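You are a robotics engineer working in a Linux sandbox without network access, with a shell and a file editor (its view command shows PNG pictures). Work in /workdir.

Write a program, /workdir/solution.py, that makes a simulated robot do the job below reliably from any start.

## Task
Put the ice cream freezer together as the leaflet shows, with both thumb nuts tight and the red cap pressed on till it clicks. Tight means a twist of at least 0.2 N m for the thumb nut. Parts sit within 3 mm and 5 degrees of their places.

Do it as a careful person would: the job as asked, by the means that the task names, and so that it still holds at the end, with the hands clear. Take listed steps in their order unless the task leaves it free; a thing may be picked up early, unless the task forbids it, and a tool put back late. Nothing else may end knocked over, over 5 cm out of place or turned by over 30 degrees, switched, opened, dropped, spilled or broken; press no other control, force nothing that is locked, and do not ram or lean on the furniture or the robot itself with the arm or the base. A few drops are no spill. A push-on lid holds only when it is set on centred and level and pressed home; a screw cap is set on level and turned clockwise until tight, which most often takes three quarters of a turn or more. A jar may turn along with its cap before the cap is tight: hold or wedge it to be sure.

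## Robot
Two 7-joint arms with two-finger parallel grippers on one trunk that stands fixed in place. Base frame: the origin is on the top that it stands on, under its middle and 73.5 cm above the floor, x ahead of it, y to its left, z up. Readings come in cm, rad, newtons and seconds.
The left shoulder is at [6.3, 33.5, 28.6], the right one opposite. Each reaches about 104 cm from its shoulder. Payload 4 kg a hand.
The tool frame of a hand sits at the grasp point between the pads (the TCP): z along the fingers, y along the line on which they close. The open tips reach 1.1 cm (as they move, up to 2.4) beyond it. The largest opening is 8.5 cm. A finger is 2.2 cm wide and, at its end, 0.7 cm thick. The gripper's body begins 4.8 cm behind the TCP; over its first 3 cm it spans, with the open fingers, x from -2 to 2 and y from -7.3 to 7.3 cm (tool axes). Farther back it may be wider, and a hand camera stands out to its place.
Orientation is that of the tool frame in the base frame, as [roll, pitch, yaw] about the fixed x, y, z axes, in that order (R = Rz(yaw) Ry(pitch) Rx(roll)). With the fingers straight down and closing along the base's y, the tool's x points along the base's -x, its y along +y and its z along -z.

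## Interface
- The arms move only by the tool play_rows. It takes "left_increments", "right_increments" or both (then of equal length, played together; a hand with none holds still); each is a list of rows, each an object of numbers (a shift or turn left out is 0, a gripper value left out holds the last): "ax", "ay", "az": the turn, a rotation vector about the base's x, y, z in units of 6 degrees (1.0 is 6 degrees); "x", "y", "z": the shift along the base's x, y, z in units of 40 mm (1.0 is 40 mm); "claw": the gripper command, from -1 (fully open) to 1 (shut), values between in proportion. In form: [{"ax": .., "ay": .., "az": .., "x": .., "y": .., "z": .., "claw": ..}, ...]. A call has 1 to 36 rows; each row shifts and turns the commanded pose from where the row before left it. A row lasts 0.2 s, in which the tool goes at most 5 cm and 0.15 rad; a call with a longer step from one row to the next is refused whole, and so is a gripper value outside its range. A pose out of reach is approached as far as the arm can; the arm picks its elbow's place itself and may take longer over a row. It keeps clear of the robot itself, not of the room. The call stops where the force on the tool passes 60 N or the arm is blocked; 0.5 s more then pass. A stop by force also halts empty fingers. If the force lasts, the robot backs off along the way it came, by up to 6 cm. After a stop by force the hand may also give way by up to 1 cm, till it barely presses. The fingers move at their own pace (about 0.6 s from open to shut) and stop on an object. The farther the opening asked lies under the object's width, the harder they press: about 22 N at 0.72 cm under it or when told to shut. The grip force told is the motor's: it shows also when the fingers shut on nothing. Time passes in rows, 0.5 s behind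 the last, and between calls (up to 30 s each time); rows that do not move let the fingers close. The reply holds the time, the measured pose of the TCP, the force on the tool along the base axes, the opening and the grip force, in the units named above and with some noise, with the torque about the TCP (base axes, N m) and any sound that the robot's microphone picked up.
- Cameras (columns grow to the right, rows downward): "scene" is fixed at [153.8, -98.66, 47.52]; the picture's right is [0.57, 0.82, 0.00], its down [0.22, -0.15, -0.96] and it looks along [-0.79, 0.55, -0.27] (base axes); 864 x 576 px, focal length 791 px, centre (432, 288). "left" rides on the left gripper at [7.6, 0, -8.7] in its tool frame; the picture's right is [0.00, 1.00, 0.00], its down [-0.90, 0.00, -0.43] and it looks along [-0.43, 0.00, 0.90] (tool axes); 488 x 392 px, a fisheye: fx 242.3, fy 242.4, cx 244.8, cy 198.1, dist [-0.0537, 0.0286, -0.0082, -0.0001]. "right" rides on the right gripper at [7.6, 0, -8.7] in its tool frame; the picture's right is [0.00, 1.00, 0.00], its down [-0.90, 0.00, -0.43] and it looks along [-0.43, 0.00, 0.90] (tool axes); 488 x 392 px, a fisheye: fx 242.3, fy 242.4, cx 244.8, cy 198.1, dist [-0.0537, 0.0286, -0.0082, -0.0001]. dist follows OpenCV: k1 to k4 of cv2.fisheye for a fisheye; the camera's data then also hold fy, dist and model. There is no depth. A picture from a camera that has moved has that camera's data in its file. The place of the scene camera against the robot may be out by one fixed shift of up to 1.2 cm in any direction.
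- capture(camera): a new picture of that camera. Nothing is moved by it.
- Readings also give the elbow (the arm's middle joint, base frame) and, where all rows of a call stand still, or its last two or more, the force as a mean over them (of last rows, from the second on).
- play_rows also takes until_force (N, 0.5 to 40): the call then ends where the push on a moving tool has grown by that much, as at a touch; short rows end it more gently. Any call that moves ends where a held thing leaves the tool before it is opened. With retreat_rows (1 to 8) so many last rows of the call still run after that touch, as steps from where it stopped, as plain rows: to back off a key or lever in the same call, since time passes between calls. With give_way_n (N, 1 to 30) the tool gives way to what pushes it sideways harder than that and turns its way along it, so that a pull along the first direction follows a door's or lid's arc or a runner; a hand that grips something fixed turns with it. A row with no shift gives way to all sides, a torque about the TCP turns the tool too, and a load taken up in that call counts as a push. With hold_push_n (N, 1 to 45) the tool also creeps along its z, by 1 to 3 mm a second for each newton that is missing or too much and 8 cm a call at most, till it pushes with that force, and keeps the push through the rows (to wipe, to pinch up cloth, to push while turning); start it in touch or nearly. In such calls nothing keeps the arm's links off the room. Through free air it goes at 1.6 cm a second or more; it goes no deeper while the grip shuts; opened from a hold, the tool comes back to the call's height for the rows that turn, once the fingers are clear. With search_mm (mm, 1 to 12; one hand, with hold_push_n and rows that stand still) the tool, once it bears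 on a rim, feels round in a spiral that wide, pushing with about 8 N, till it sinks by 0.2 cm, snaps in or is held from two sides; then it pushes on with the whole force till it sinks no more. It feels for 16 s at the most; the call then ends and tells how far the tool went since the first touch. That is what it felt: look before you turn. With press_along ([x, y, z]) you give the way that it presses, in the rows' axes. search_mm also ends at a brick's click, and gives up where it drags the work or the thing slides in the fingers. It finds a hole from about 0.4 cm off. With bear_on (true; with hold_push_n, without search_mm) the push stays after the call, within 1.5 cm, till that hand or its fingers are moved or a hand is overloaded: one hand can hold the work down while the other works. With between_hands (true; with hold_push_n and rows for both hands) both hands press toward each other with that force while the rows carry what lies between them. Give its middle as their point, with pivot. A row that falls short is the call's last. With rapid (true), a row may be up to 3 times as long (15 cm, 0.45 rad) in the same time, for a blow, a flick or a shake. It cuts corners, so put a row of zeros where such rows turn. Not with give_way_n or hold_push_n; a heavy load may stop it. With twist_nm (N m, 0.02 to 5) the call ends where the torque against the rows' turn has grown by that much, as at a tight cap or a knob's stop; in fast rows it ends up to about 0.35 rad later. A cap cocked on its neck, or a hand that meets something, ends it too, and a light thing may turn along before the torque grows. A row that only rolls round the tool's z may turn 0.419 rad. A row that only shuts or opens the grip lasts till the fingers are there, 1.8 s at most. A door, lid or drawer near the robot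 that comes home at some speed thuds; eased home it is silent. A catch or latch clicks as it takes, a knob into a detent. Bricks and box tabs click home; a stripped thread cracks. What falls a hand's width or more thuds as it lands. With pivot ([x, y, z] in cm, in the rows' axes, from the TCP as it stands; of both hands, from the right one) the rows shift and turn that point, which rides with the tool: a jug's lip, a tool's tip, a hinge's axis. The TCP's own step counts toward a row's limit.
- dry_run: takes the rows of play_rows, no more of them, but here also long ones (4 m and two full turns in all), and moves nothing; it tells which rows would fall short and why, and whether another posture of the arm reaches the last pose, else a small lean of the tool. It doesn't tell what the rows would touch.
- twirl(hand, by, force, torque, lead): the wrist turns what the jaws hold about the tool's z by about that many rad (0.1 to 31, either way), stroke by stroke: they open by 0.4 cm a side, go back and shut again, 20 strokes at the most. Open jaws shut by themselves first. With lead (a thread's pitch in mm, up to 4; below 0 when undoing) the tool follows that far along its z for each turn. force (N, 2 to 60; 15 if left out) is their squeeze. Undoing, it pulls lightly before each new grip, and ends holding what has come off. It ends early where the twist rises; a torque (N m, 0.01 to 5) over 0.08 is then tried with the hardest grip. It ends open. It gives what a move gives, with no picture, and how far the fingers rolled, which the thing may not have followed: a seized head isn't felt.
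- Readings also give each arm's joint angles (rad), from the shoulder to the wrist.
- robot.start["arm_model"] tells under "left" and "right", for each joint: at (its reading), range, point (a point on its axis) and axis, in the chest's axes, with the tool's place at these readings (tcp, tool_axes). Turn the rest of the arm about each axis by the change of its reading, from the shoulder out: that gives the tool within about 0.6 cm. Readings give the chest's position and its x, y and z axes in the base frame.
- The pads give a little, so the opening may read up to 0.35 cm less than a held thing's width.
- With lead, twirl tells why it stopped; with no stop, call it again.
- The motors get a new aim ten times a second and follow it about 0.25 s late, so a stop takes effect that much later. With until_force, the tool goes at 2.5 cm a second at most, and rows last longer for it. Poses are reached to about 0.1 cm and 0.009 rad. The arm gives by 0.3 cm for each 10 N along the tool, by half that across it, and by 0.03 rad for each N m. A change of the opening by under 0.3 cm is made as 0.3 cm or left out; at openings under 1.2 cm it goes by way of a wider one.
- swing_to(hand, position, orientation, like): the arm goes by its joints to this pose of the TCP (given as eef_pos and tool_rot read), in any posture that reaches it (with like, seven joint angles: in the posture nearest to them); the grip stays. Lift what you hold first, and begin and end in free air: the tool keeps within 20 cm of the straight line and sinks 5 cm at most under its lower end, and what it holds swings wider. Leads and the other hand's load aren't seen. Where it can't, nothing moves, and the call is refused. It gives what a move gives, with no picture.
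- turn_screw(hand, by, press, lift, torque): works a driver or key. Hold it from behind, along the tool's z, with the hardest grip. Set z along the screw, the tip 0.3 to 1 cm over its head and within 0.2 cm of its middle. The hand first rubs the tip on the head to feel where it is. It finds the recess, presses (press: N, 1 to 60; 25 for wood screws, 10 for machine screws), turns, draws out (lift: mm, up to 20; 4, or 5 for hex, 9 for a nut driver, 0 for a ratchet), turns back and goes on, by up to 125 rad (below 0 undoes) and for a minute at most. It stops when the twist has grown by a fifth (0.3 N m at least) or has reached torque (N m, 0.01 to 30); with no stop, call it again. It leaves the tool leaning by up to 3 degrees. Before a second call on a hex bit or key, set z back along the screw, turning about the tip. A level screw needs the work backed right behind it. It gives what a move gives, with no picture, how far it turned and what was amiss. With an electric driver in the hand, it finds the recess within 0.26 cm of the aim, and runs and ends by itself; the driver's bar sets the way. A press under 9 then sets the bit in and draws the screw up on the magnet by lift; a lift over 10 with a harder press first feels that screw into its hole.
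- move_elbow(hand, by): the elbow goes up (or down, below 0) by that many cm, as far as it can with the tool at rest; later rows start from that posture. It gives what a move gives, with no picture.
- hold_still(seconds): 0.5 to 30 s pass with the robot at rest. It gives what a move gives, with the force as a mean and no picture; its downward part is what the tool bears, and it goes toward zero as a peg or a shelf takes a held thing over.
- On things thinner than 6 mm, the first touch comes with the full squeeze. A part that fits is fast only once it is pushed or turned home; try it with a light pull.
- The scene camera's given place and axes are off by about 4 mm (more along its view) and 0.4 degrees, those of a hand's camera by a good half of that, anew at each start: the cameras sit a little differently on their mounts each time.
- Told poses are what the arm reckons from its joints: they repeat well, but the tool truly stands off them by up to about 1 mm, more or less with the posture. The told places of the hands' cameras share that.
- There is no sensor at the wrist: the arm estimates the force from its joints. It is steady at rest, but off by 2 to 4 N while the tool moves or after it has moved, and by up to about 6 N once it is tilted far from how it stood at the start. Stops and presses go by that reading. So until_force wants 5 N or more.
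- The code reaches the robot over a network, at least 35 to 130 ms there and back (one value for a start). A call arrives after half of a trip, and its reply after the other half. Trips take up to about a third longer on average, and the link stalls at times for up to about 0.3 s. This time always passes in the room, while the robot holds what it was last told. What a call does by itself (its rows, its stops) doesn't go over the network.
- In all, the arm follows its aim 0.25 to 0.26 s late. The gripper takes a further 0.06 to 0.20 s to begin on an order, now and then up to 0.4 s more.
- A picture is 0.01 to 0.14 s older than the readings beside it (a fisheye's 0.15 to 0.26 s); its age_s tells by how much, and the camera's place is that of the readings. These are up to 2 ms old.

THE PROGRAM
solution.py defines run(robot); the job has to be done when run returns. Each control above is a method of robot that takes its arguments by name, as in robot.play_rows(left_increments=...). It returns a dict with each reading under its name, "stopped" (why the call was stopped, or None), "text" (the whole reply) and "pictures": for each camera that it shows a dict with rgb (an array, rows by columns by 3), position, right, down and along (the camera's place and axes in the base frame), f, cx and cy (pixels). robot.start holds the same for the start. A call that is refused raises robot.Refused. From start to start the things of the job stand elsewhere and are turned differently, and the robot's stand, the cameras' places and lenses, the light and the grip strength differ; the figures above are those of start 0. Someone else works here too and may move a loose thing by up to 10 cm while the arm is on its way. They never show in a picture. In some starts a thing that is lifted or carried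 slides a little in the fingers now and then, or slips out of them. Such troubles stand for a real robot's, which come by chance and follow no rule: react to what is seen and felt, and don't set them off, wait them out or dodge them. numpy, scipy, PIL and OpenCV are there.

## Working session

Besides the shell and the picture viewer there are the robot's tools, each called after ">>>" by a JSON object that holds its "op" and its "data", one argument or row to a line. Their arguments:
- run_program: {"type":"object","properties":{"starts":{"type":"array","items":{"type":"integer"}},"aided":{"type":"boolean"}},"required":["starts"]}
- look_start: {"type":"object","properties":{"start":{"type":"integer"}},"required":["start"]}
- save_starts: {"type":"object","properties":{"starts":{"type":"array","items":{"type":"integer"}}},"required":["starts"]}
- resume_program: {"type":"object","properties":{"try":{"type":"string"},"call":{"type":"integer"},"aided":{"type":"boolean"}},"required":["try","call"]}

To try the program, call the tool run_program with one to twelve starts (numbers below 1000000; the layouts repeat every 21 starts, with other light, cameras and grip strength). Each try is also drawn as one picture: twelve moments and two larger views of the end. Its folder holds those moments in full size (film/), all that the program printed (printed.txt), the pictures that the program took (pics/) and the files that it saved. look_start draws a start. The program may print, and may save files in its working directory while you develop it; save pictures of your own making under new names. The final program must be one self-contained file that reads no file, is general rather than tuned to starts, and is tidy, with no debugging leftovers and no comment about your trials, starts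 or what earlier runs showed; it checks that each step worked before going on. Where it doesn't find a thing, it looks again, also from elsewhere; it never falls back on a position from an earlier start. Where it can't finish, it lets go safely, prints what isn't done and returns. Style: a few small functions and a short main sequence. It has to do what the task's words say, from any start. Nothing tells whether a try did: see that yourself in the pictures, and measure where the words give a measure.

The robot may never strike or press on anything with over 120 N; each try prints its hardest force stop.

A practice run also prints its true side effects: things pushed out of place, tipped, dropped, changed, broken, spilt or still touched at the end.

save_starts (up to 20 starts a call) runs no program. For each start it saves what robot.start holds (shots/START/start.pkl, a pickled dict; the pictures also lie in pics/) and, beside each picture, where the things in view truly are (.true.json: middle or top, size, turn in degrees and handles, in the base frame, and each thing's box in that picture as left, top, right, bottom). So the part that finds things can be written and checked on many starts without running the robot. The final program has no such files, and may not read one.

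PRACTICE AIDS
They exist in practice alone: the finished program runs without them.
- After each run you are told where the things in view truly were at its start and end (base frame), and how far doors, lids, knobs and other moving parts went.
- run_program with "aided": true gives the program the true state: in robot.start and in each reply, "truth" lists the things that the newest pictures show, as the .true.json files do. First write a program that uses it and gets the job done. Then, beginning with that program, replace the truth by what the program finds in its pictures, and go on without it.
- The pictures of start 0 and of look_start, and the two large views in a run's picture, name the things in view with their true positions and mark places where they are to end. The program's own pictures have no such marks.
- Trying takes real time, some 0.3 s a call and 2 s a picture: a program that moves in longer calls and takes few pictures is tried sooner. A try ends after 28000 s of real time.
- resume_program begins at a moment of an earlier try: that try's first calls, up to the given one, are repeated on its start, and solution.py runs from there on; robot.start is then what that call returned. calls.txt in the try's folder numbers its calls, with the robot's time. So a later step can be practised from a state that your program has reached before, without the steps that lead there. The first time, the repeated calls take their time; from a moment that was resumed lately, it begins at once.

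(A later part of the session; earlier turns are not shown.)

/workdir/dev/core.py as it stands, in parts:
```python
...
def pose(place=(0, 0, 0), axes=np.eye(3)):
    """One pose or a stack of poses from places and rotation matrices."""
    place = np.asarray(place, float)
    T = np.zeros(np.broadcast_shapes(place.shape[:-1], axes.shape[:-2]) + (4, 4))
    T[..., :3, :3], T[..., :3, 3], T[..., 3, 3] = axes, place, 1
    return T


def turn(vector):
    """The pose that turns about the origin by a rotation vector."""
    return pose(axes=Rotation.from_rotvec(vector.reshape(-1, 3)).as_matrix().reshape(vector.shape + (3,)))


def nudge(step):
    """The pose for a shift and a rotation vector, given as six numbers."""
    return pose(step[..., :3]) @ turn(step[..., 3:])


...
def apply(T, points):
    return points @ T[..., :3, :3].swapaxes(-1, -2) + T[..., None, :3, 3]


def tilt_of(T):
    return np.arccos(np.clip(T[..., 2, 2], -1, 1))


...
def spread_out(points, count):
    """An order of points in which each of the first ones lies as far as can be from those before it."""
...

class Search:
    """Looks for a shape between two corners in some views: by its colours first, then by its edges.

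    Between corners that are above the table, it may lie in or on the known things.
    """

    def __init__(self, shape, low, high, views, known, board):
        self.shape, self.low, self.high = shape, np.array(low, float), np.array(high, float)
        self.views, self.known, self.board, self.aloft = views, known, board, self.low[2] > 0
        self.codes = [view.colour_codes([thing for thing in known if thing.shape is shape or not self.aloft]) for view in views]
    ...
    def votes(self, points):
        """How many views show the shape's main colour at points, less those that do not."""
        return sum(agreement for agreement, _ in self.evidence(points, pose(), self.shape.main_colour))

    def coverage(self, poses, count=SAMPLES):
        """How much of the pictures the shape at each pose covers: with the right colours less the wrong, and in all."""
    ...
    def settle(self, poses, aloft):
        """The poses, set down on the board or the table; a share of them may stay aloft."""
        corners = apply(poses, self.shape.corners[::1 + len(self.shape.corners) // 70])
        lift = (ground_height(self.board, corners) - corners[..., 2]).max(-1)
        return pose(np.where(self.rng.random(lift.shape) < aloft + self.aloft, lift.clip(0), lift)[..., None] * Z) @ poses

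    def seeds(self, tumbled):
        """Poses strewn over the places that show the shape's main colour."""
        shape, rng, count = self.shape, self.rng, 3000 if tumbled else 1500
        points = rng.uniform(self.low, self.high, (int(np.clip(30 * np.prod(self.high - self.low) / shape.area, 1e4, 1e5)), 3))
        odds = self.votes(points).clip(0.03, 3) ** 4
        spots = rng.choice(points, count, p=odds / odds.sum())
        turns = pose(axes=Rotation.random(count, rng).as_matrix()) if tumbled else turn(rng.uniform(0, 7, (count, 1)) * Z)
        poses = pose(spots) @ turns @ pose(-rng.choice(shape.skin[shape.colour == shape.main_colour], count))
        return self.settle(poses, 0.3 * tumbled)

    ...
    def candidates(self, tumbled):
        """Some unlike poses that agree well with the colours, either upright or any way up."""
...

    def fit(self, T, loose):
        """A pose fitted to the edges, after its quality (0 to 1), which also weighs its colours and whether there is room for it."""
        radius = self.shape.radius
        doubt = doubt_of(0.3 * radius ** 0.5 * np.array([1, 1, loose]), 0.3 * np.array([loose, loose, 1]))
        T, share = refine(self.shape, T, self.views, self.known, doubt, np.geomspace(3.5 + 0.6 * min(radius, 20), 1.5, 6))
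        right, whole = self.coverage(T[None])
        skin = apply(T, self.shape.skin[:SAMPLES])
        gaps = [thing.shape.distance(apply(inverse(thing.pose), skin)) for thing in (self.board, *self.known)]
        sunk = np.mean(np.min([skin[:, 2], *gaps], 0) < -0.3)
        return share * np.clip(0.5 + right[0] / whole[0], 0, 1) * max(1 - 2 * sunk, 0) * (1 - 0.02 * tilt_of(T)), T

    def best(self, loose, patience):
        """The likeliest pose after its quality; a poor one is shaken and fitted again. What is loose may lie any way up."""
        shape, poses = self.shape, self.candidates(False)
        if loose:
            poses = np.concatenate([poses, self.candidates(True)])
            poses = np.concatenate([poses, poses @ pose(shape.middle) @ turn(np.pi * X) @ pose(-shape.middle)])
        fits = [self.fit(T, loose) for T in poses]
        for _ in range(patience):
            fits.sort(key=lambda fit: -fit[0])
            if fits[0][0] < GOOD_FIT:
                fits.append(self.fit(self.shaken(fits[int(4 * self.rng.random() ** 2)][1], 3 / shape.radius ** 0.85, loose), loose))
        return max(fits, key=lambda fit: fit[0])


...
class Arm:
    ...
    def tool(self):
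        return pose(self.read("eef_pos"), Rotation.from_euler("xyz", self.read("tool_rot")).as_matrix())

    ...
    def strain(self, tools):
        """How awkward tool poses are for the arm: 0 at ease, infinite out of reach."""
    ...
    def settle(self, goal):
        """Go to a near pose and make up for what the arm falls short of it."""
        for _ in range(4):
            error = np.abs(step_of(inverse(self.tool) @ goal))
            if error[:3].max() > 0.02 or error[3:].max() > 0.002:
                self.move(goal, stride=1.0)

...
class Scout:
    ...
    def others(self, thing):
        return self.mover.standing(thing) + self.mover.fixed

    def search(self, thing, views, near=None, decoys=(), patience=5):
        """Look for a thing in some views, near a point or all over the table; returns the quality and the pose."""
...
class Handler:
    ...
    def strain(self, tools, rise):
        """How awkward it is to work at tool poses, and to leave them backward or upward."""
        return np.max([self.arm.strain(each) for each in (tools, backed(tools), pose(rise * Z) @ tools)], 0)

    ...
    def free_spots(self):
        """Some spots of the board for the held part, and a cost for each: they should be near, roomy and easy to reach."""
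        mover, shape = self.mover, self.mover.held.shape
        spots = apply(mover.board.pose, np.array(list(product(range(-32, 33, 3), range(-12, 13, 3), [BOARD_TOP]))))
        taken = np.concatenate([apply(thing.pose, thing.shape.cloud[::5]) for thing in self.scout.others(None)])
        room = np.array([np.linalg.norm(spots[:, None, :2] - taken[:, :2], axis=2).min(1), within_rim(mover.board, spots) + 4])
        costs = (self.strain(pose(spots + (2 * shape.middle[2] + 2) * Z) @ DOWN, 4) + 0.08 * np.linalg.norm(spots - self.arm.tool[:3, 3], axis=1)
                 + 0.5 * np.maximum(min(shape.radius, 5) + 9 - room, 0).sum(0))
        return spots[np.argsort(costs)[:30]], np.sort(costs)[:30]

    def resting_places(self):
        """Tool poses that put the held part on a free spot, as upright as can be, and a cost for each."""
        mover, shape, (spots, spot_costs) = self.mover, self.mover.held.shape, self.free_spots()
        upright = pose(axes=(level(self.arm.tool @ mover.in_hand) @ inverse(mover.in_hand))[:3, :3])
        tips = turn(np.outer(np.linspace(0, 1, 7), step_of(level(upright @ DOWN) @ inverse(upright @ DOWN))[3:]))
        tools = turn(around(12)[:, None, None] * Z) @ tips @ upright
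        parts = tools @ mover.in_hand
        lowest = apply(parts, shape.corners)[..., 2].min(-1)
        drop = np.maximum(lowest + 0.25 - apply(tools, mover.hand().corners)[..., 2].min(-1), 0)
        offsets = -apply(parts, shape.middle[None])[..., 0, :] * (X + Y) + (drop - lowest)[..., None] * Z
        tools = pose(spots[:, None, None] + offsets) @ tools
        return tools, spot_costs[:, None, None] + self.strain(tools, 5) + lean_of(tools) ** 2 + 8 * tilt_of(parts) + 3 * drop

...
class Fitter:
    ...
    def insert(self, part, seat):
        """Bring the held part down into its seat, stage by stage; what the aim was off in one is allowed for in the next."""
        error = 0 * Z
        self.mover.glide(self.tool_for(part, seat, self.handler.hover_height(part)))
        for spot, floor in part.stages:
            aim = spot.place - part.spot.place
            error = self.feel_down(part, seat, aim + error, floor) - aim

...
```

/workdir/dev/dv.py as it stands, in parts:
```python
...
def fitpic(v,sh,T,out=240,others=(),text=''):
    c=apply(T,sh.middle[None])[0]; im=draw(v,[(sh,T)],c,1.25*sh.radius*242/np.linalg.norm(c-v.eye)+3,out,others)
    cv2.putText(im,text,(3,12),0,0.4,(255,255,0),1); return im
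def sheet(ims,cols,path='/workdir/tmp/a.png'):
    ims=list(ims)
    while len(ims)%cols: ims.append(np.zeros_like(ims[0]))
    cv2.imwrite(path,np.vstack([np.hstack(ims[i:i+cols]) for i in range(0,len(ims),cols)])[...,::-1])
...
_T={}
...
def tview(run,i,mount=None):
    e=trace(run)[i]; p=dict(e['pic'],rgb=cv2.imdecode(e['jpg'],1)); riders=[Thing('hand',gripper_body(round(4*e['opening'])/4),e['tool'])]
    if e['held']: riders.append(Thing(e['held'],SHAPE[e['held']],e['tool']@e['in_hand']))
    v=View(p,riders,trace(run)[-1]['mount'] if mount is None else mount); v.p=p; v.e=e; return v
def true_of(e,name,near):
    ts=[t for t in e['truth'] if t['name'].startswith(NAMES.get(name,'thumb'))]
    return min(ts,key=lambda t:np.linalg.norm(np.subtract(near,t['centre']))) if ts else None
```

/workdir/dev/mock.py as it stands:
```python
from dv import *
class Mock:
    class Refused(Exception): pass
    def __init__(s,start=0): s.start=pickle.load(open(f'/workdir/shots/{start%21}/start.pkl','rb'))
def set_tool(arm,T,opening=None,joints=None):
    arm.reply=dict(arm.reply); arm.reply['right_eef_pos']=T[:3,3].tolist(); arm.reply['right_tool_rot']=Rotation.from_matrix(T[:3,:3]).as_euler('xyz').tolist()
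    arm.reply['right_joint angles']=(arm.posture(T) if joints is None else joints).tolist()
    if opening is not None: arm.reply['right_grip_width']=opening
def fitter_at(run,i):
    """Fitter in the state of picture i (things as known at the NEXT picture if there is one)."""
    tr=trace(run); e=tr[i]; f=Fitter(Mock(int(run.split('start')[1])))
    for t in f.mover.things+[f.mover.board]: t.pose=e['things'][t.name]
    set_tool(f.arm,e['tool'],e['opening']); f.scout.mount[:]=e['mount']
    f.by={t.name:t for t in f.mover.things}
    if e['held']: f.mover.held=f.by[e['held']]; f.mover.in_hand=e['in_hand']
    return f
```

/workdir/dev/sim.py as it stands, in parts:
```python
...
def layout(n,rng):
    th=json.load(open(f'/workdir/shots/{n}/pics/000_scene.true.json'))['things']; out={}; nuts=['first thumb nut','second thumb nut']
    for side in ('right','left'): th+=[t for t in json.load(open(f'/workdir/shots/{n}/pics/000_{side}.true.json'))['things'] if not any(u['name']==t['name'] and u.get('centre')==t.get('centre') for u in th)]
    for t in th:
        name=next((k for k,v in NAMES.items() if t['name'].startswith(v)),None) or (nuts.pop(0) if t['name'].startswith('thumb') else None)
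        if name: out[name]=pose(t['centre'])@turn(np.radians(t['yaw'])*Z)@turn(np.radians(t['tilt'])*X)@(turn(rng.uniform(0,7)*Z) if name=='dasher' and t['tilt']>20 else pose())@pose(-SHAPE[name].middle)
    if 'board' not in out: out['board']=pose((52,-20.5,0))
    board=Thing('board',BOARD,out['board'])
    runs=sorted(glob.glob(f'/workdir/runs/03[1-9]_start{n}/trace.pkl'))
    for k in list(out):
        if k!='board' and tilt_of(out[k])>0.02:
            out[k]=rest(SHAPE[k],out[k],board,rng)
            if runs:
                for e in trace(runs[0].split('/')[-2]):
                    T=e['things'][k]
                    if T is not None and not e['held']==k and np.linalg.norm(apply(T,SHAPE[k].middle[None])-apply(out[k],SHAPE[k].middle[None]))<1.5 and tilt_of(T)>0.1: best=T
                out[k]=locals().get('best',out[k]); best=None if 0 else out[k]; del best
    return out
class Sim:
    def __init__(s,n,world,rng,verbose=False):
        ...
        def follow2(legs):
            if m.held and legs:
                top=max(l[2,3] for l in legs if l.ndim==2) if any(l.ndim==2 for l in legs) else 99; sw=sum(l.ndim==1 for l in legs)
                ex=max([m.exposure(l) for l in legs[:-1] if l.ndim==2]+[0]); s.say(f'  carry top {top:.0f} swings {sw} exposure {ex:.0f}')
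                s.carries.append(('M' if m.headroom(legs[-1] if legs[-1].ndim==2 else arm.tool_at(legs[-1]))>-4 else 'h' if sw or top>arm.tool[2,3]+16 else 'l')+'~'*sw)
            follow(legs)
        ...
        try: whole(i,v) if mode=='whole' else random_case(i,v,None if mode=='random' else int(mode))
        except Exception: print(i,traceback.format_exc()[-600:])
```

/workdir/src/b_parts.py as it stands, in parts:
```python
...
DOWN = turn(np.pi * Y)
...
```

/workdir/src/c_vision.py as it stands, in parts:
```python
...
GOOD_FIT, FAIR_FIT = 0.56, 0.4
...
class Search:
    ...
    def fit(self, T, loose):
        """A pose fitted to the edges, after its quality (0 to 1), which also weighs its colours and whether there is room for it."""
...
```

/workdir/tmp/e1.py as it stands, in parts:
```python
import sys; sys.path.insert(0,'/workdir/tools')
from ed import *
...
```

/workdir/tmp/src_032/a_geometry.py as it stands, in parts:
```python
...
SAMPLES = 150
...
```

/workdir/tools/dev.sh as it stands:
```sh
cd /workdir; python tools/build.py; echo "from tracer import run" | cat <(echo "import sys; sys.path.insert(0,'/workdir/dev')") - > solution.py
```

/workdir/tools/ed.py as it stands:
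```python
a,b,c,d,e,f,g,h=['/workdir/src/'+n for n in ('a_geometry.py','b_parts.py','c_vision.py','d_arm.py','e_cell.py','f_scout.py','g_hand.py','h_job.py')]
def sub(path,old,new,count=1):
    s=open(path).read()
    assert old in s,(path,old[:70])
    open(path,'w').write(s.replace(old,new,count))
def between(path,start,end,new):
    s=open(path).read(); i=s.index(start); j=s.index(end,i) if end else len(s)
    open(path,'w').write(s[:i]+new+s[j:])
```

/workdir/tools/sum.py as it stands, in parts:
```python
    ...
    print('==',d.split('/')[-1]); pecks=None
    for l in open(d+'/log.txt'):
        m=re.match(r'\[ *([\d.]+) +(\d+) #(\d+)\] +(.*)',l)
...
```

```bash
cd /workdir/dev && sed -i 's/ex=max(\[m.exposure(l) for/ex=max([m.exposure(l).max() for/; s/except Exception: print(i,traceback.format_exc()\[-600:\])/except Exception: print(i,traceback.format_exc()[-500:]); break/' sim.py && cat > ../tools/simall.sh <<'EOF'
cd /workdir/dev; export OMP_NUM_THREADS=1
python sim.py $1 "range($2,$3,2)" > /tmp/r1.txt & python sim.py $1 "range($2+1,$3,2)" > /tmp/r2.txt; wait; cat /tmp/r1.txt /tmp/r2.txt > /tmp/r.txt
EOF
bash ../tools/simall.sh whole 0 21; sort -n /tmp/r.txt | cut -c1-200
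```

```text
0 can:M das:M lid:lM bri:M fir:M sec:M cra:h~~~lM red:M 9s
1 can:M das:lM lid:lM bri:M fir:M sec:M cra:M red:M 8s
2 can:M das:lM lid:M bri:hM fir:lM sec:M cra:M red:M 11s
3 can:M das:hM lid:lM bri:M fir:M sec:lM cra:M red:M 7s
4 can:M das:M lid:lM bri:M fir:lM sec:M cra:lM red:M 9s
5 can:M das:M lid:lM bri:M fir:lM['twirl tilt 4'] sec:M cra:lM red:M 9s
6 can:M das:M lid:M bri:M fir:M sec:M cra:lllllllllllllllM red:M 35s
7 can:M das:M lid:M bri:M fir:M sec:M cra:M red:M 4s
8 can:M das:M lid:lM bri:lM fir:M sec:M cra:M red:M 7s
9 can:M das:M lid:M bri:M fir:M sec:M cra:M red:M 4s
10 can:M das:M lid:lM bri:M fir:M sec:M cra:hM red:M 10s
11 can:M das:M lid:M bri:hM fir:M sec:M cra:M red:M 7s
12 can:M das:M lid:lM bri:M fir:M sec:M cra:M red:M 5s
13 can:M das:M lid:M bri:M fir:M sec:M cra:lM red:M 6s
14 can:M das:M lid:M bri:hM fir:M sec:M cra:M red:M 9s
15 can:M das:M lid:M bri:M fir:M sec:M cra:hM red:M 10s
16 can:M das:M lid:M bri:hM fir:M sec:M cra:hM red:M 14s
17 can:M das:M lid:lM bri:M fir:M sec:M cra:h~~~M red:M 7s
18 can:M das:M lid:M bri:M fir:M sec:M cra:lM red:M 5s
19 can:M das:lM lid:lM bri:M fir:M sec:M cra:lM red:M 8s
20 can:M das:lM lid:lM bri:M fir:M sec:M cra:M red:M 7s
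```

```bash
cd /workdir/dev && export OMP_NUM_THREADS=1; python sim.py whole "[6]" v | grep -A12 -m1 "pick crank" | cut -c1-120;  python sim.py whole "[0,10,17]" v | grep -A3 "pick crank" | grep -v "^--\|red" | cut -c1-120; python sim.py whole "[2,11,14]" v | grep -A3 "pick bridge"  | grep -v "^--\|nut"| cut -c1-120
```

```text
      pick crank at [ 90. -35.   1.] tilt 84 k 3750 cost 5.4 w 2.2 lean 120 tool 36
        carry top 19 swings 0 exposure 7
        set down at [ 73. -12.   4.] tilt 60 foot 1.1 tool 60
      pick crank at [ 73. -12.   2.] tilt 84 k 4548 cost 4.2 w 1.6 lean 90 tool 12
        carry top 18 swings 0 exposure 7
        set down at [ 70. -12.   4.] tilt 45 foot 1.1 tool 45
      pick crank at [ 69. -12.   2.] tilt 84 k 4539 cost 4.2 w 1.6 lean 90 tool 8
        carry top 9 swings 0 exposure 0
        set down at [ 73. -12.   5.] tilt 45 foot 1.9 tool 45
      pick crank at [ 73. -12.   2.] tilt 84 k 4539 cost 4.2 w 1.6 lean 90 tool 8
        carry top 9 swings 0 exposure 0
        set down at [ 73. -12.   5.] tilt 45 foot 1.9 tool 45
      pick crank at [ 73. -12.   2.] tilt 84 k 3738 cost 4.2 w 2.2 lean 105 tool 22
      pick crank at [ 90. -37.   2.] tilt 91 k 2464 cost 8.4 w 2.2 lean 135 tool 45
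        carry top 27 swings 3 exposure 0
        set down at [ 73. -12.   3.] tilt 68 foot 1.1 tool 67
      pick crank at [ 73. -12.   2.] tilt 84 k 2424 cost 4.2 w 2.2 lean 75 tool 10
        carry top 14 swings 0 exposure 6
        set down at [ 73. -12.   4.] tilt 0 foot 1.1 tool 75
      pick crank at [ 73. -12.   4.] tilt 0 k 9 cost 0.0 w 2.52 lean 15 tool 15
        carry top 27 swings 0 exposure 0
        carry top 34 swings 0 exposure 2
      pick crank at [ 88. -31.   4.] tilt 0 k 3690 cost 3.0 w 2.2 lean 30 tool 30
        carry top 30 swings 0 exposure 0
        set down at [ 29. -16.   4.] tilt 0 foot 1.1 tool 30
      pick crank at [ 29. -16.   4.] tilt 0 k 216 cost 0.0 w 2.52 lean 0 tool 0
        carry top 27 swings 0 exposure 0
        carry top 30 swings 0 exposure 0
      pick crank at [ 92. -34.   2.] tilt 87 k 4506 cost 5.4 w 1.6 lean 90 tool 46
        carry top 28 swings 3 exposure 2
        set down at [ 27. -14.   5.] tilt 30 foot 1.1 tool 60
      pick crank at [ 27. -15.   4.] tilt 0 k 216 cost 0.0 w 2.52 lean 0 tool 0
        carry top 27 swings 0 exposure 0
        carry top 34 swings 0 exposure 2
      pick bridge at [ 74. -23.   2.] tilt 0 k 1512 cost 3.0 w 3.04 lean 0 tool 0
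        carry top 28 swings 0 exposure 1
        set down at [ 27. -14.   2.] tilt 0 foot 1.1 tool 0
      pick bridge at [ 27. -14.   2.] tilt 0 k 216 cost 0.0 w 3.2 lean 0 tool 0
        carry top 27 swings 0 exposure 1
        carry top 17 swings 0 exposure 4
      pick bridge at [ 88. -31.   2.] tilt 5 k 237 cost 1.2 w 3.2 lean 30 tool 25
        carry top 28 swings 0 exposure 1
        set down at [ 31. -20.   3.] tilt 5 foot 1.1 tool 25
      pick bridge at [ 31. -20.   2.] tilt 0 k 0 cost 0.0 w 3.2 lean 0 tool 0
        carry top 27 swings 0 exposure 0
        carry top 29 swings 0 exposure 2
      pick bridge at [ 84. -16.   2.] tilt 0 k 237 cost 1.2 w 3.2 lean 30 tool 30
        carry top 28 swings 0 exposure 0
        set down at [ 31. -13.   3.] tilt 5 foot 1.1 tool 25
      pick bridge at [ 31. -13.   2.] tilt 0 k 0 cost 0.0 w 3.2 lean 0 tool 0
        carry top 27 swings 0 exposure 0
        carry top 27 swings 0 exposure 4Exception ignored on flushing sys.stdout:
BrokenPipeError: [Errno 32] Broken pipe
```

```bash
cd /workdir && cat > /tmp/e5.py <<'EOF'
import sys; sys.path.insert(0,'/workdir/tools')
from ed import *
sub(g,'''        costs = (self.strain(pose(spots + (2 * shape.middle[2] + 2) * Z) @ DOWN, 4) + 0.08 * np.linalg.norm(spots - self.arm.tool[:3, 3], axis=1)
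                 + 0.5 * np.maximum(min(shape.radius, 5) + 9 - room, 0).sum(0))
        return spots[np.argsort(costs)[:30]], np.sort(costs)[:30]
''','''        costs = 0.5 * np.maximum(min(shape.radius, 5) + 9 - room, 0).sum(0) + 0.06 * np.linalg.norm(spots - self.arm.tool[:3, 3], axis=1)
        costs += 2 * self.strain(pose(spots + (2 * shape.middle[2] + 2) * Z) @ DOWN, 6)
        return spots[room[0] > 4], costs[room[0] > 4]
''')
sub(g,'"""Some spots of the board for','"""The spots of the board for')
sub(g,'+ 8 * tilt_of(parts)','+ 12 * tilt_of(parts)')
EOF
python /tmp/e5.py && bash tools/dev.sh && bash tools/simall.sh whole 0 21; sort -n /tmp/r.txt | cut -c1-200 | sed 's/ [a-z]*:M\b//g' | tr '\n' '|'; bash tools/simall.sh random 0 240; grep -c "^ok" /tmp/r.txt; grep -v "^ok" /tmp/r.txt | cut -c1-170; grep "^ok" /tmp/r.txt | grep "[lh~]\{5,\}" | cut -c1-150
```

```text
1455 lines
0 lid:lM cra:h~~~lM 10s|1 das:lM lid:lM 8s|2 das:lM bri:hM fir:lM 12s|3 das:hM lid:lM sec:lM 7s|4 lid:lM fir:lM cra:lM 10s|5 lid:lM fir:lM['twirl tilt 4'] cra:lM 10s|6 cra:llM 8s|7 4s|8 lid:lM bri:lM 7s|9 4s|10 lid:lM cra:hM 9s|11 bri:hM 8s|12 lid:lM 5s|13 cra:lM 6s|14 bri:hM 7s|15 cra:hM 9s|16 bri:hM cra:hM 13s|17 lid:lM cra:h~~~M 7s|18 cra:lM 6s|19 das:lM lid:lM cra:lM 8s|20 das:lM lid:lM 7s|
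Still running in the background as job /tmp/bash_jobs.1000/7769c307d364 (pid 7566).
```

```bash
wc -l /tmp/r1.txt /tmp/r2.txt; cat /tmp/r1.txt /tmp/r2.txt | grep -v "^ok" | cut -c1-170;  cat /tmp/r1.txt /tmp/r2.txt | grep "^ok" | grep "[lh~]\{5,\}" | cut -c1-150
```

```text
  120 /tmp/r1.txt
   99 /tmp/r2.txt
  219 total
FAIL 14 L14 can at [ 38. -21.   5.] tilt 90  ['! can: there is no way to grip it; trying again'] 149s
FAIL 98 L14 can at [ 31. -23.   5.] tilt 90  ['! can: there is no way to grip it; trying again'] 136s
FAIL 200 L11 can at [ 35. -24.   5.] tilt 90  ['! can: there is no way to grip it; trying again'] 143s
FAIL 57 L15 can at [ 32. -10.   5.] tilt 90  ['! can: there is no way to grip it; trying again'] 120s
FAIL 91 L7 second thumb nut at [ 43. -27.   3.] tilt 90  ['! second thumb nut: there is no way to grip it; trying again'] 149s
FAIL 145 L19 red cap at [35. -3.  1.] tilt 88  ['! red cap: there is no way to grip it; trying again'] 107s
FAIL 171 L3 first thumb nut at [ 58. -27.   3.] tilt 90  ['! first thumb nut: there is no way to grip it; trying again'] 146s
ok   4 L4 crank at [ 87. -31.   2.] tilt 90 llllhM [] 12s
ok   122 L17 crank at [ 94. -28.   1.] tilt 84 h~~~h~~~M [] 7s
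ok   210 L0 crank at [ 82. -21.   2.] tilt 84 h~~~llM [] 4s
ok   11 L11 crank at [ 54. -32.   2.] tilt 148 lllllM [] 9s
```

```bash
pkill -f sim.py; cd /workdir/dev && cat > rehard.py <<'EOF'
from mock import *
import sys,re,dv
n=0
for d in sorted(glob.glob('/workdir/runs/'+sys.argv[1])):
    run=d.split('/')[-1]
    for l in open(d+'/log.txt'):
        m=re.search(r'search q (\S+) .* p(\d+)-(\d+) (.*?) \[([^\]]*)\] tilt (\S+) .*err \[([^\]]*)\] true tilt (\d+)',l)
        if not m or int(m[3])-int(m[2])!=2: continue
        a,name=int(m[2]),m[4]; err=np.array(m[7].split(),float); true=np.array(m[5].split(),float)-err; tt=int(m[8])
        if not re.search(sys.argv[2],name) or not(tt>40 or np.linalg.norm(err)>0.35 or float(m[1])<0.5): continue
        f=fitter_at(run,a); p=f.by[name]; aim=p.centre
        if np.abs(aim-true)[:2].max()>13 or true[2]<0: continue
        n+=1
        if n%2!=int(sys.argv[3]): continue
        q,T=f.scout.search(p,[tview(run,i) for i in range(a,a+3)],aim,patience=60); e=np.linalg.norm(apply(T,p.shape.middle[None])[0]-true); dt=abs(np.degrees(tilt_of(T))-tt)
        g=lambda q,e,dt: f"{q:.2f}"+('' if e<0.5 and dt<10 else '*')
        print(f"{run[2:].replace('_start','_')}p{a} {name.split()[-1]} t{tt} {g(float(m[1]),np.linalg.norm(err),abs(float(m[6])-tt))}>{g(q,e,dt)}",end=' | ',flush=True)
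    dv._T.clear()
EOF
export OMP_NUM_THREADS=1; python rehard.py '034*' 'can|nut' 0 > /tmp/r1.txt & python rehard.py '034*' 'can|nut' 1 > /tmp/r2.txt; wait; cat /tmp/r1.txt /tmp/r2.txt
```

```text
4_10p72 nut t180 0.63>0.63 | 4_10p124 nut t0 0.05*>0.05* | 4_14p20 can t90 0.71>0.71 | 4_14p27 can t90 0.58>0.67 | 4_15p20 can t90 0.62>0.62 | 4_15p28 can t0 0.44>0.44 | 4_2p28 can t80 0.62>0.56* | 4_3p113 nut t180 0.59*>0.55 | 4_3p120 nut t180 0.56>0.56 | 4_3p130 nut t180 0.56>0.57 | 4_3p138 nut t90 0.58>0.58 | 4_6p20 can t90 0.23*>0.60 | 4_6p34 can t90 0.64>0.60 | 4_6p40 can t90 0.61>0.61 | 4_6p54 can t90 0.22*>0.17* | 4_6p68 can t90 0.31*>0.59 | 4_6p74 can t90 0.27*>0.58 | 4_8p20 can t90 0.64>0.64 | 4_10p68 nut t180 0.61>0.63 | 4_10p77 nut t90 0.62>0.62 | 4_14p17 can t90 0.21*>0.23* | 4_14p23 can t90 0.57>0.67 | 4_15p17 can t90 0.24*>0.60 | 4_15p23 can t90 0.51>0.51 | 4_2p17 can t80 0.18*>0.58 | 4_2p172 nut t180 0.58*>0.54 | 4_3p116 nut t180 0.58>0.58 | 4_3p125 nut t90 0.55>0.55 | 4_3p133 nut t180 0.58>0.60 | 4_6p17 can t90 0.28*>0.19* | 4_6p23 can t90 0.17*>0.58 | 4_6p37 can t90 0.26*>0.53 | 4_6p51 can t90 0.66>0.67 | 4_6p57 can t90 0.61>0.62 | 4_6p71 can t90 0.58>0.21* | 4_8p17 can t90 0.24*>0.23* | 
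```

```bash
cd /workdir/dev && cat > /tmp/t5.py <<'EOF'
import sys; sys.path.insert(0,'/workdir/dev')
from mock import *
ims=[]
for run,a,good in (('034_start6',54,52),('034_start14',17,23),('034_start6',71,60),('034_start8',17,23)):
    f=fitter_at(run,a); p=f.by['can']; aim=p.centre; V=[tview(run,i) for i in range(a,a+3)]
    t=true_of(V[0].e,'can',aim) or true_of(V[1].e,'can',aim)
    q,T=f.scout.search(p,[tview(run,i) for i in ({52:(51,52,53),60:(57,58,59),23:(20,21,22)}[good])],np.array(t['centre']),patience=60)
    low,high=np.clip([aim-13,aim+13],*TABLE); S=Search(CAN,low,high+min(2+1.1*CAN.radius,14)*Z,V,f.scout.others(p),f.mover.board)
    print(run,a,'aim',aim,'true',t['centre'],f'ref q {q:.2f} cov',np.round(S.coverage(T[None]),2).ravel(),'fit',round(S.fit(T,True)[0],2))
    print('   ',[(apply(P,CAN.middle[None])[0].round().tolist(),int(np.degrees(tilt_of(P))),round(float(S.coverage(P[None])[0][0]),2)) for P in S.candidates(True)[:3]])
    ims+=[fitpic(v,CAN,T,200) for v in V]
sheet(ims,6)
EOF
python /tmp/t5.py
```

```text
034_start6 54 aim [ 39.82 -10.7    5.47] true [39.8, -10.7, 5.5] ref q 0.64 cov [0.32 0.47] fit 0.61
    [([38.0, -10.0, 7.0], 104, 0.39), ([40.0, -11.0, 7.0], 108, 0.37), ([35.0, -9.0, 9.0], 144, 0.37)]
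034_start14 17 aim [ 38.95 -19.16   7.32] true [44.6, -29.3, 5.5] ref q 0.70 cov [0.19 0.37] fit 0.59
    [([44.0, -30.0, 9.0], 43, 0.37), ([43.0, -28.0, 9.0], 161, 0.33), ([44.0, -30.0, 7.0], 108, 0.34)]
034_start6 71 aim [40.78 -8.91  8.38] true [39.8, -10.7, 5.5] ref q 0.60 cov [0.26 0.4 ] fit 0.61
    [([38.0, -9.0, 7.0], 101, 0.38), ([38.0, -9.0, 7.0], 105, 0.32), ([39.0, -10.0, 8.0], 117, 0.32)]
034_start8 17 aim [ 33.33 -17.99   7.32] true [33.8, -29.0, 5.5] ref q 0.64 cov [0.32 0.51] fit 0.59
    [([34.0, -27.0, 9.0], 144, 0.38), ([34.0, -27.0, 8.0], 102, 0.36), ([35.0, -28.0, 10.0], 123, 0.35)]
```

View /workdir/tmp/a.png

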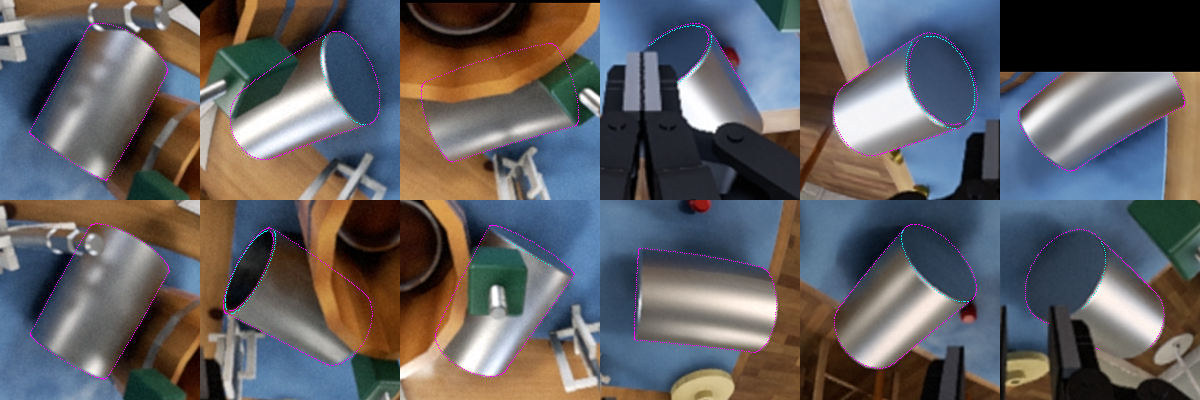

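```bash
cd /workdir && cat > /tmp/e6.py <<'EOF'
import sys; sys.path.insert(0,'/workdir/tools')
from ed import *
sub(c,'''class Search:
''','''STANDING, LYING, TUMBLED = Z, Y, X + Y + Z  # the ways to lie, each given by the shape's axes about which it may turn


class Search:
''')
between(c,'    def seeds(self, tumbled):','    def fit(self, T, loose):','''    def seeds(self, way):
        """Poses strewn over the places that show the shape's main colour."""
        shape, rng, count = self.shape, self.rng, 3000 if way is TUMBLED else 1500
        points = rng.uniform(self.low, self.high, (int(np.clip(30 * np.prod(self.high - self.low) / shape.area, 1e4, 1e5)), 3))
        odds = self.votes(points).clip(0.03, 3) ** 4
        spots = rng.choice(points, count, p=odds / odds.sum())
        turns = turn(rng.uniform(0, 7, (count, 1)) * Z) @ turn(np.pi / 2 * (way is LYING) * X)
        if way is TUMBLED:
            turns = pose(axes=Rotation.random(count, rng).as_matrix())
        poses = pose(spots) @ turns @ pose(-rng.choice(shape.skin[shape.colour == shape.main_colour], count))
        return self.settle(poses, 0.3 * (way is TUMBLED))

    def shaken(self, poses, scale, way):
        """Each pose changed at random about the shape's middle."""
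        shape, size = self.shape, poses.shape[:-2] + (6,)
        steps = self.rng.normal(size=size) * self.rng.random(size) ** 2 * scale * [*[shape.radius ** 0.7] * 3, *way]
        return self.settle(poses @ pose(shape.middle) @ nudge(steps) @ pose(-shape.middle), 0.4 * (way is TUMBLED))

    def improve(self, poses, scale, way):
        """For each pose, the best of some random changes to it, and its merit."""
        changed = self.shaken(np.repeat(poses[:, None], 24, 1), scale, way)
        changed[:, 0] = poses
        merits = self.coverage(changed.reshape(-1, 4, 4))[0].reshape(-1, 24)
        return changed[np.arange(len(poses)), merits.argmax(1)], merits.max(1)

    def candidates(self, way):
        """Some unlike poses in one way to lie that agree well with the colours."""
        poses, count = self.seeds(way), 6 if way is TUMBLED else 4
        merits = self.coverage(poses, SAMPLES // 3)[0]
        for keep, scale in zip((60, 60, 40, 30, 24, 24, 24, 20, 20, 20), np.geomspace(0.9, 0.12, 10)):
            poses, merits = self.improve(poses[np.argsort(-merits)[:keep]], scale, way)
        poses = poses[np.argsort(-merits)[:3 * count]]
        return poses[spread_out(apply(poses, self.shape.radius * np.array([0 * Z, Z])).reshape(-1, 6), count)[:count]]

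''')
between(c,'        shape, poses = self.shape, self.candidates(False)','        return max(fits, key','''        shape, ways = self.shape, (STANDING, LYING, TUMBLED) if loose else (STANDING,)
        poses = np.concatenate([self.candidates(way) for way in ways])
        if loose:
            poses = np.concatenate([poses, poses @ pose(shape.middle) @ turn(np.pi * X) @ pose(-shape.middle)])
        fits = [self.fit(T, loose) for T in poses]
        for _ in range(patience):
            fits.sort(key=lambda fit: -fit[0])
            if fits[0][0] < GOOD_FIT:
                fits.append(self.fit(self.shaken(fits[int(4 * self.rng.random() ** 2)][1], 3 / shape.radius ** 0.85, ways[-1]), loose))
''')
EOF
python /tmp/e6.py && bash tools/dev.sh && cd dev && export OMP_NUM_THREADS=1; python rehard.py '034*' 'can|nut' 0 > /tmp/r1.txt & python rehard.py '034*' 'can|nut' 1 > /tmp/r2.txt; wait; cat /tmp/r1.txt /tmp/r2.txt
```

```text
1460 lines
4_10p72 nut t180 0.63>0.63 | 4_10p124 nut t0 0.05*>0.08* | 4_14p20 can t90 0.71>0.71 | 4_14p27 can t90 0.58>0.70 | 4_15p20 can t90 0.62>0.58 | 4_15p28 can t0 0.44>0.44 | 4_2p28 can t80 0.62>0.56* | 4_3p113 nut t180 0.59*>0.55 | 4_3p120 nut t180 0.56>0.56 | 4_3p130 nut t180 0.56>0.57 | 4_3p138 nut t90 0.58>0.57 | 4_6p20 can t90 0.23*>0.64 | 4_6p34 can t90 0.64>0.65 | 4_6p40 can t90 0.61>0.61 | 4_6p54 can t90 0.22*>0.60 | 4_6p68 can t90 0.31*>0.60 | 4_6p74 can t90 0.27*>0.56 | 4_8p20 can t90 0.64>0.64 | 4_10p68 nut t180 0.61>0.63 | 4_10p77 nut t90 0.62>0.60 | 4_14p17 can t90 0.21*>0.66 | 4_14p23 can t90 0.57>0.68 | 4_15p17 can t90 0.24*>0.59 | 4_15p23 can t90 0.51>0.51 | 4_2p17 can t80 0.18*>0.57 | 4_2p172 nut t180 0.58*>0.55 | 4_3p116 nut t180 0.58>0.58 | 4_3p125 nut t90 0.55>0.53 | 4_3p133 nut t180 0.58>0.60 | 4_6p17 can t90 0.28*>0.27* |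 4_6p23 can t90 0.17*>0.59 | 4_6p37 can t90 0.26*>0.27* | 4_6p51 can t90 0.66>0.63 | 4_6p57 can t90 0.61>0.62 | 4_6p71 can t90 0.58>0.60 | 4_8p17 can t90 0.24*>0.59 | 
```

```bash
cd /workdir && cat > /tmp/e7.py <<'EOF'
import sys; sys.path.insert(0,'/workdir/tools')
from ed import *
between(c,'        shape, ways = self.shape, (STANDING','def find_board','''        shape, ways = self.shape, (STANDING, LYING, TUMBLED) if loose else (STANDING,)
        fits = [self.fit(T, loose) for way in ways for T in self.candidates(way)]
        flip = pose(shape.middle) @ turn(np.pi * X) @ pose(-shape.middle)
        fits += [self.fit(T @ flip, loose) for _, T in fits if loose]
        for _ in range(patience):
            fits.sort(key=lambda fit: -fit[0])
            if fits[0][0] < GOOD_FIT:
                fits.append(self.fit(self.shaken(fits[int(4 * self.rng.random() ** 2)][1], 3 / shape.radius ** 0.85, ways[-1]), loose))
        return max(fits, key=lambda fit: fit[0])


''')
EOF
python /tmp/e7.py && bash tools/dev.sh && cd dev && export OMP_NUM_THREADS=1; python rehard.py '03[24]*' '.' 0 > /tmp/r1.txt & python rehard.py '03[24]*' '.' 1 > /tmp/r2.txt; wait; cat /tmp/r1.txt /tmp/r2.txt | tr '|' '\n' > /tmp/r.txt; wc -l /tmp/r.txt; grep '\*' /tmp/r.txt | grep -v '\*>[0-9.]* $' | tr '\n' '|'; echo; echo fixed $(grep -c '\*>[0-9.]* $' /tmp/r.txt); grep '>0.[0-3][0-9] $\|>0.4[0-4] $' /tmp/r.txt | tr '\n' '|'
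```

```text
1459 lines
93 /tmp/r.txt
 4_1p62 dasher t101 0.43>0.28* | 4_10p124 nut t0 0.05*>0.07* | 4_2p28 can t80 0.62>0.58* | 4_2p42 dasher t101 0.31*>0.30* | 4_2p48 dasher t101 0.29*>0.57* | 4_3p35 dasher t100 0.60>0.43* | 4_6p17 can t90 0.28*>0.27* | 4_6p37 can t90 0.26*>0.27* | 2_40p68 nut t0 0.32*>0.18* | 2_40p110 nut t0 0.29*>0.36* | 4_2p59 dasher t101 0.20*>0.32* | 4_2p65 dasher t101 0.22*>0.58* | 4_2p96 dasher t101 0.43>0.29* |
fixed 21
 2_24p27 dasher t100 0.64>0.42 | 2_40p107 nut t0 0.38>0.38 | 4_1p74 dasher t101 0.44>0.42 | 4_1p80 dasher t101 0.40*>0.30 | 4_1p86 dasher t101 0.43>0.44 | 4_15p28 can t0 0.44>0.44 | 4_2p62 dasher t101 0.45>0.43 | 2_25p67 nut t0 0.36>0.36 | 4_1p77 dasher t101 0.51>0.41 | 4_2p45 dasher t101 0.42>0.43 |
```

```bash
cd /workdir && wc -l src/*.py && ls tools dev runs | head -150 && cat dev/rehard.py
```

```text
  265 src/a_geometry.py
  130 src/b_parts.py
  299 src/c_vision.py
  113 src/d_arm.py
  174 src/e_cell.py
  124 src/f_scout.py
  161 src/g_hand.py
  193 src/h_job.py
 1459 total
dev:
__pycache__
cal.py
collect.py
core.py
dimfit.py
dims.py
dv.py
lib0.py
mock.py
rehard.py
resurvey.py
sim.py
stress.py
tracer.py
vis.py
why.py

runs:
003_start3
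004_start0
005_start0
006_start0
007_start9
008_start9
009_start9
010_start30
011_start30
012_start30
013_start30
014_start30
015_start30
016_start30
017_start30
018_start30
019_start30
020_start30
021_start30
022_start30
023_start30
024_start30
025_start30
026_start1
027_start1
028_start0
028_start2
028_start3
029_start1
029_start10
029_start14
029_start17
029_start18
029_start19
029_start20
029_start4
029_start5
029_start6
029_start7
029_start8
030_start1
030_start13
030_start7
030_start9
031_start1
031_start13
031_start14
031_start15
031_start17
031_start18
031_start2
031_start3
031_start4
031_start5
031_start6
031_start9
032_start21
032_start22
032_start24
032_start25
032_start26
032_start29
032_start31
032_start33
032_start37
032_start38
032_start40
032_start41
033_start47
033_start61
034_start0
034_start1
034_start10
034_start13
034_start14
034_start15
034_start2
034_start3
034_start6
034_start7
034_start8
034_start9

tools:
ba.py
build.py
dev.sh
ed.py
fit1.py
hand.py
mont.py
p1.py
p2.py
p3.py
par.sh
picks.py
shots.py
show.sh
show1.py
simall.sh
slips.py
sum.py
t1.py
t2.py
t3.py
t4.py
t5.py
table.py
u1.py
u2.py
u3.py
u4.py
u5.py
u6.py
u7.py
u8.py
u9.py
v1.py
from mock import *
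import sys,re,dv
n=0
for d in sorted(glob.glob('/workdir/runs/'+sys.argv[1])):
    run=d.split('/')[-1]
    for l in open(d+'/log.txt'):
        m=re.search(r'search q (\S+) .* p(\d+)-(\d+) (.*?) \[([^\]]*)\] tilt (\S+) .*err \[([^\]]*)\] true tilt (\d+)',l)
        if not m or int(m[3])-int(m[2])!=2: continue
        a,name=int(m[2]),m[4]; err=np.array(m[7].split(),float); true=np.array(m[5].split(),float)-err; tt=int(m[8])
        if not re.search(sys.argv[2],name) or not(tt>40 or np.linalg.norm(err)>0.35 or float(m[1])<0.5): continue
        f=fitter_at(run,a); p=f.by[name]; aim=p.centre
        if np.abs(aim-true)[:2].max()>13 or true[2]<0: continue
        n+=1
        if n%2!=int(sys.argv[3]): continue
        q,T=f.scout.search(p,[tview(run,i) for i in range(a,a+3)],aim,patience=60); e=np.linalg.norm(apply(T,p.shape.middle[None])[0]-true); dt=abs(np.degrees(tilt_of(T))-tt)
        g=lambda q,e,dt: f"{q:.2f}"+('' if e<0.5 and dt<10 else '*')
        print(f"{run[2:].replace('_start','_')}p{a} {name.split()[-1]} t{tt} {g(float(m[1]),np.linalg.norm(err),abs(float(m[6])-tt))}>{g(q,e,dt)}",end=' | ',flush=True)
    dv._T.clear()
```

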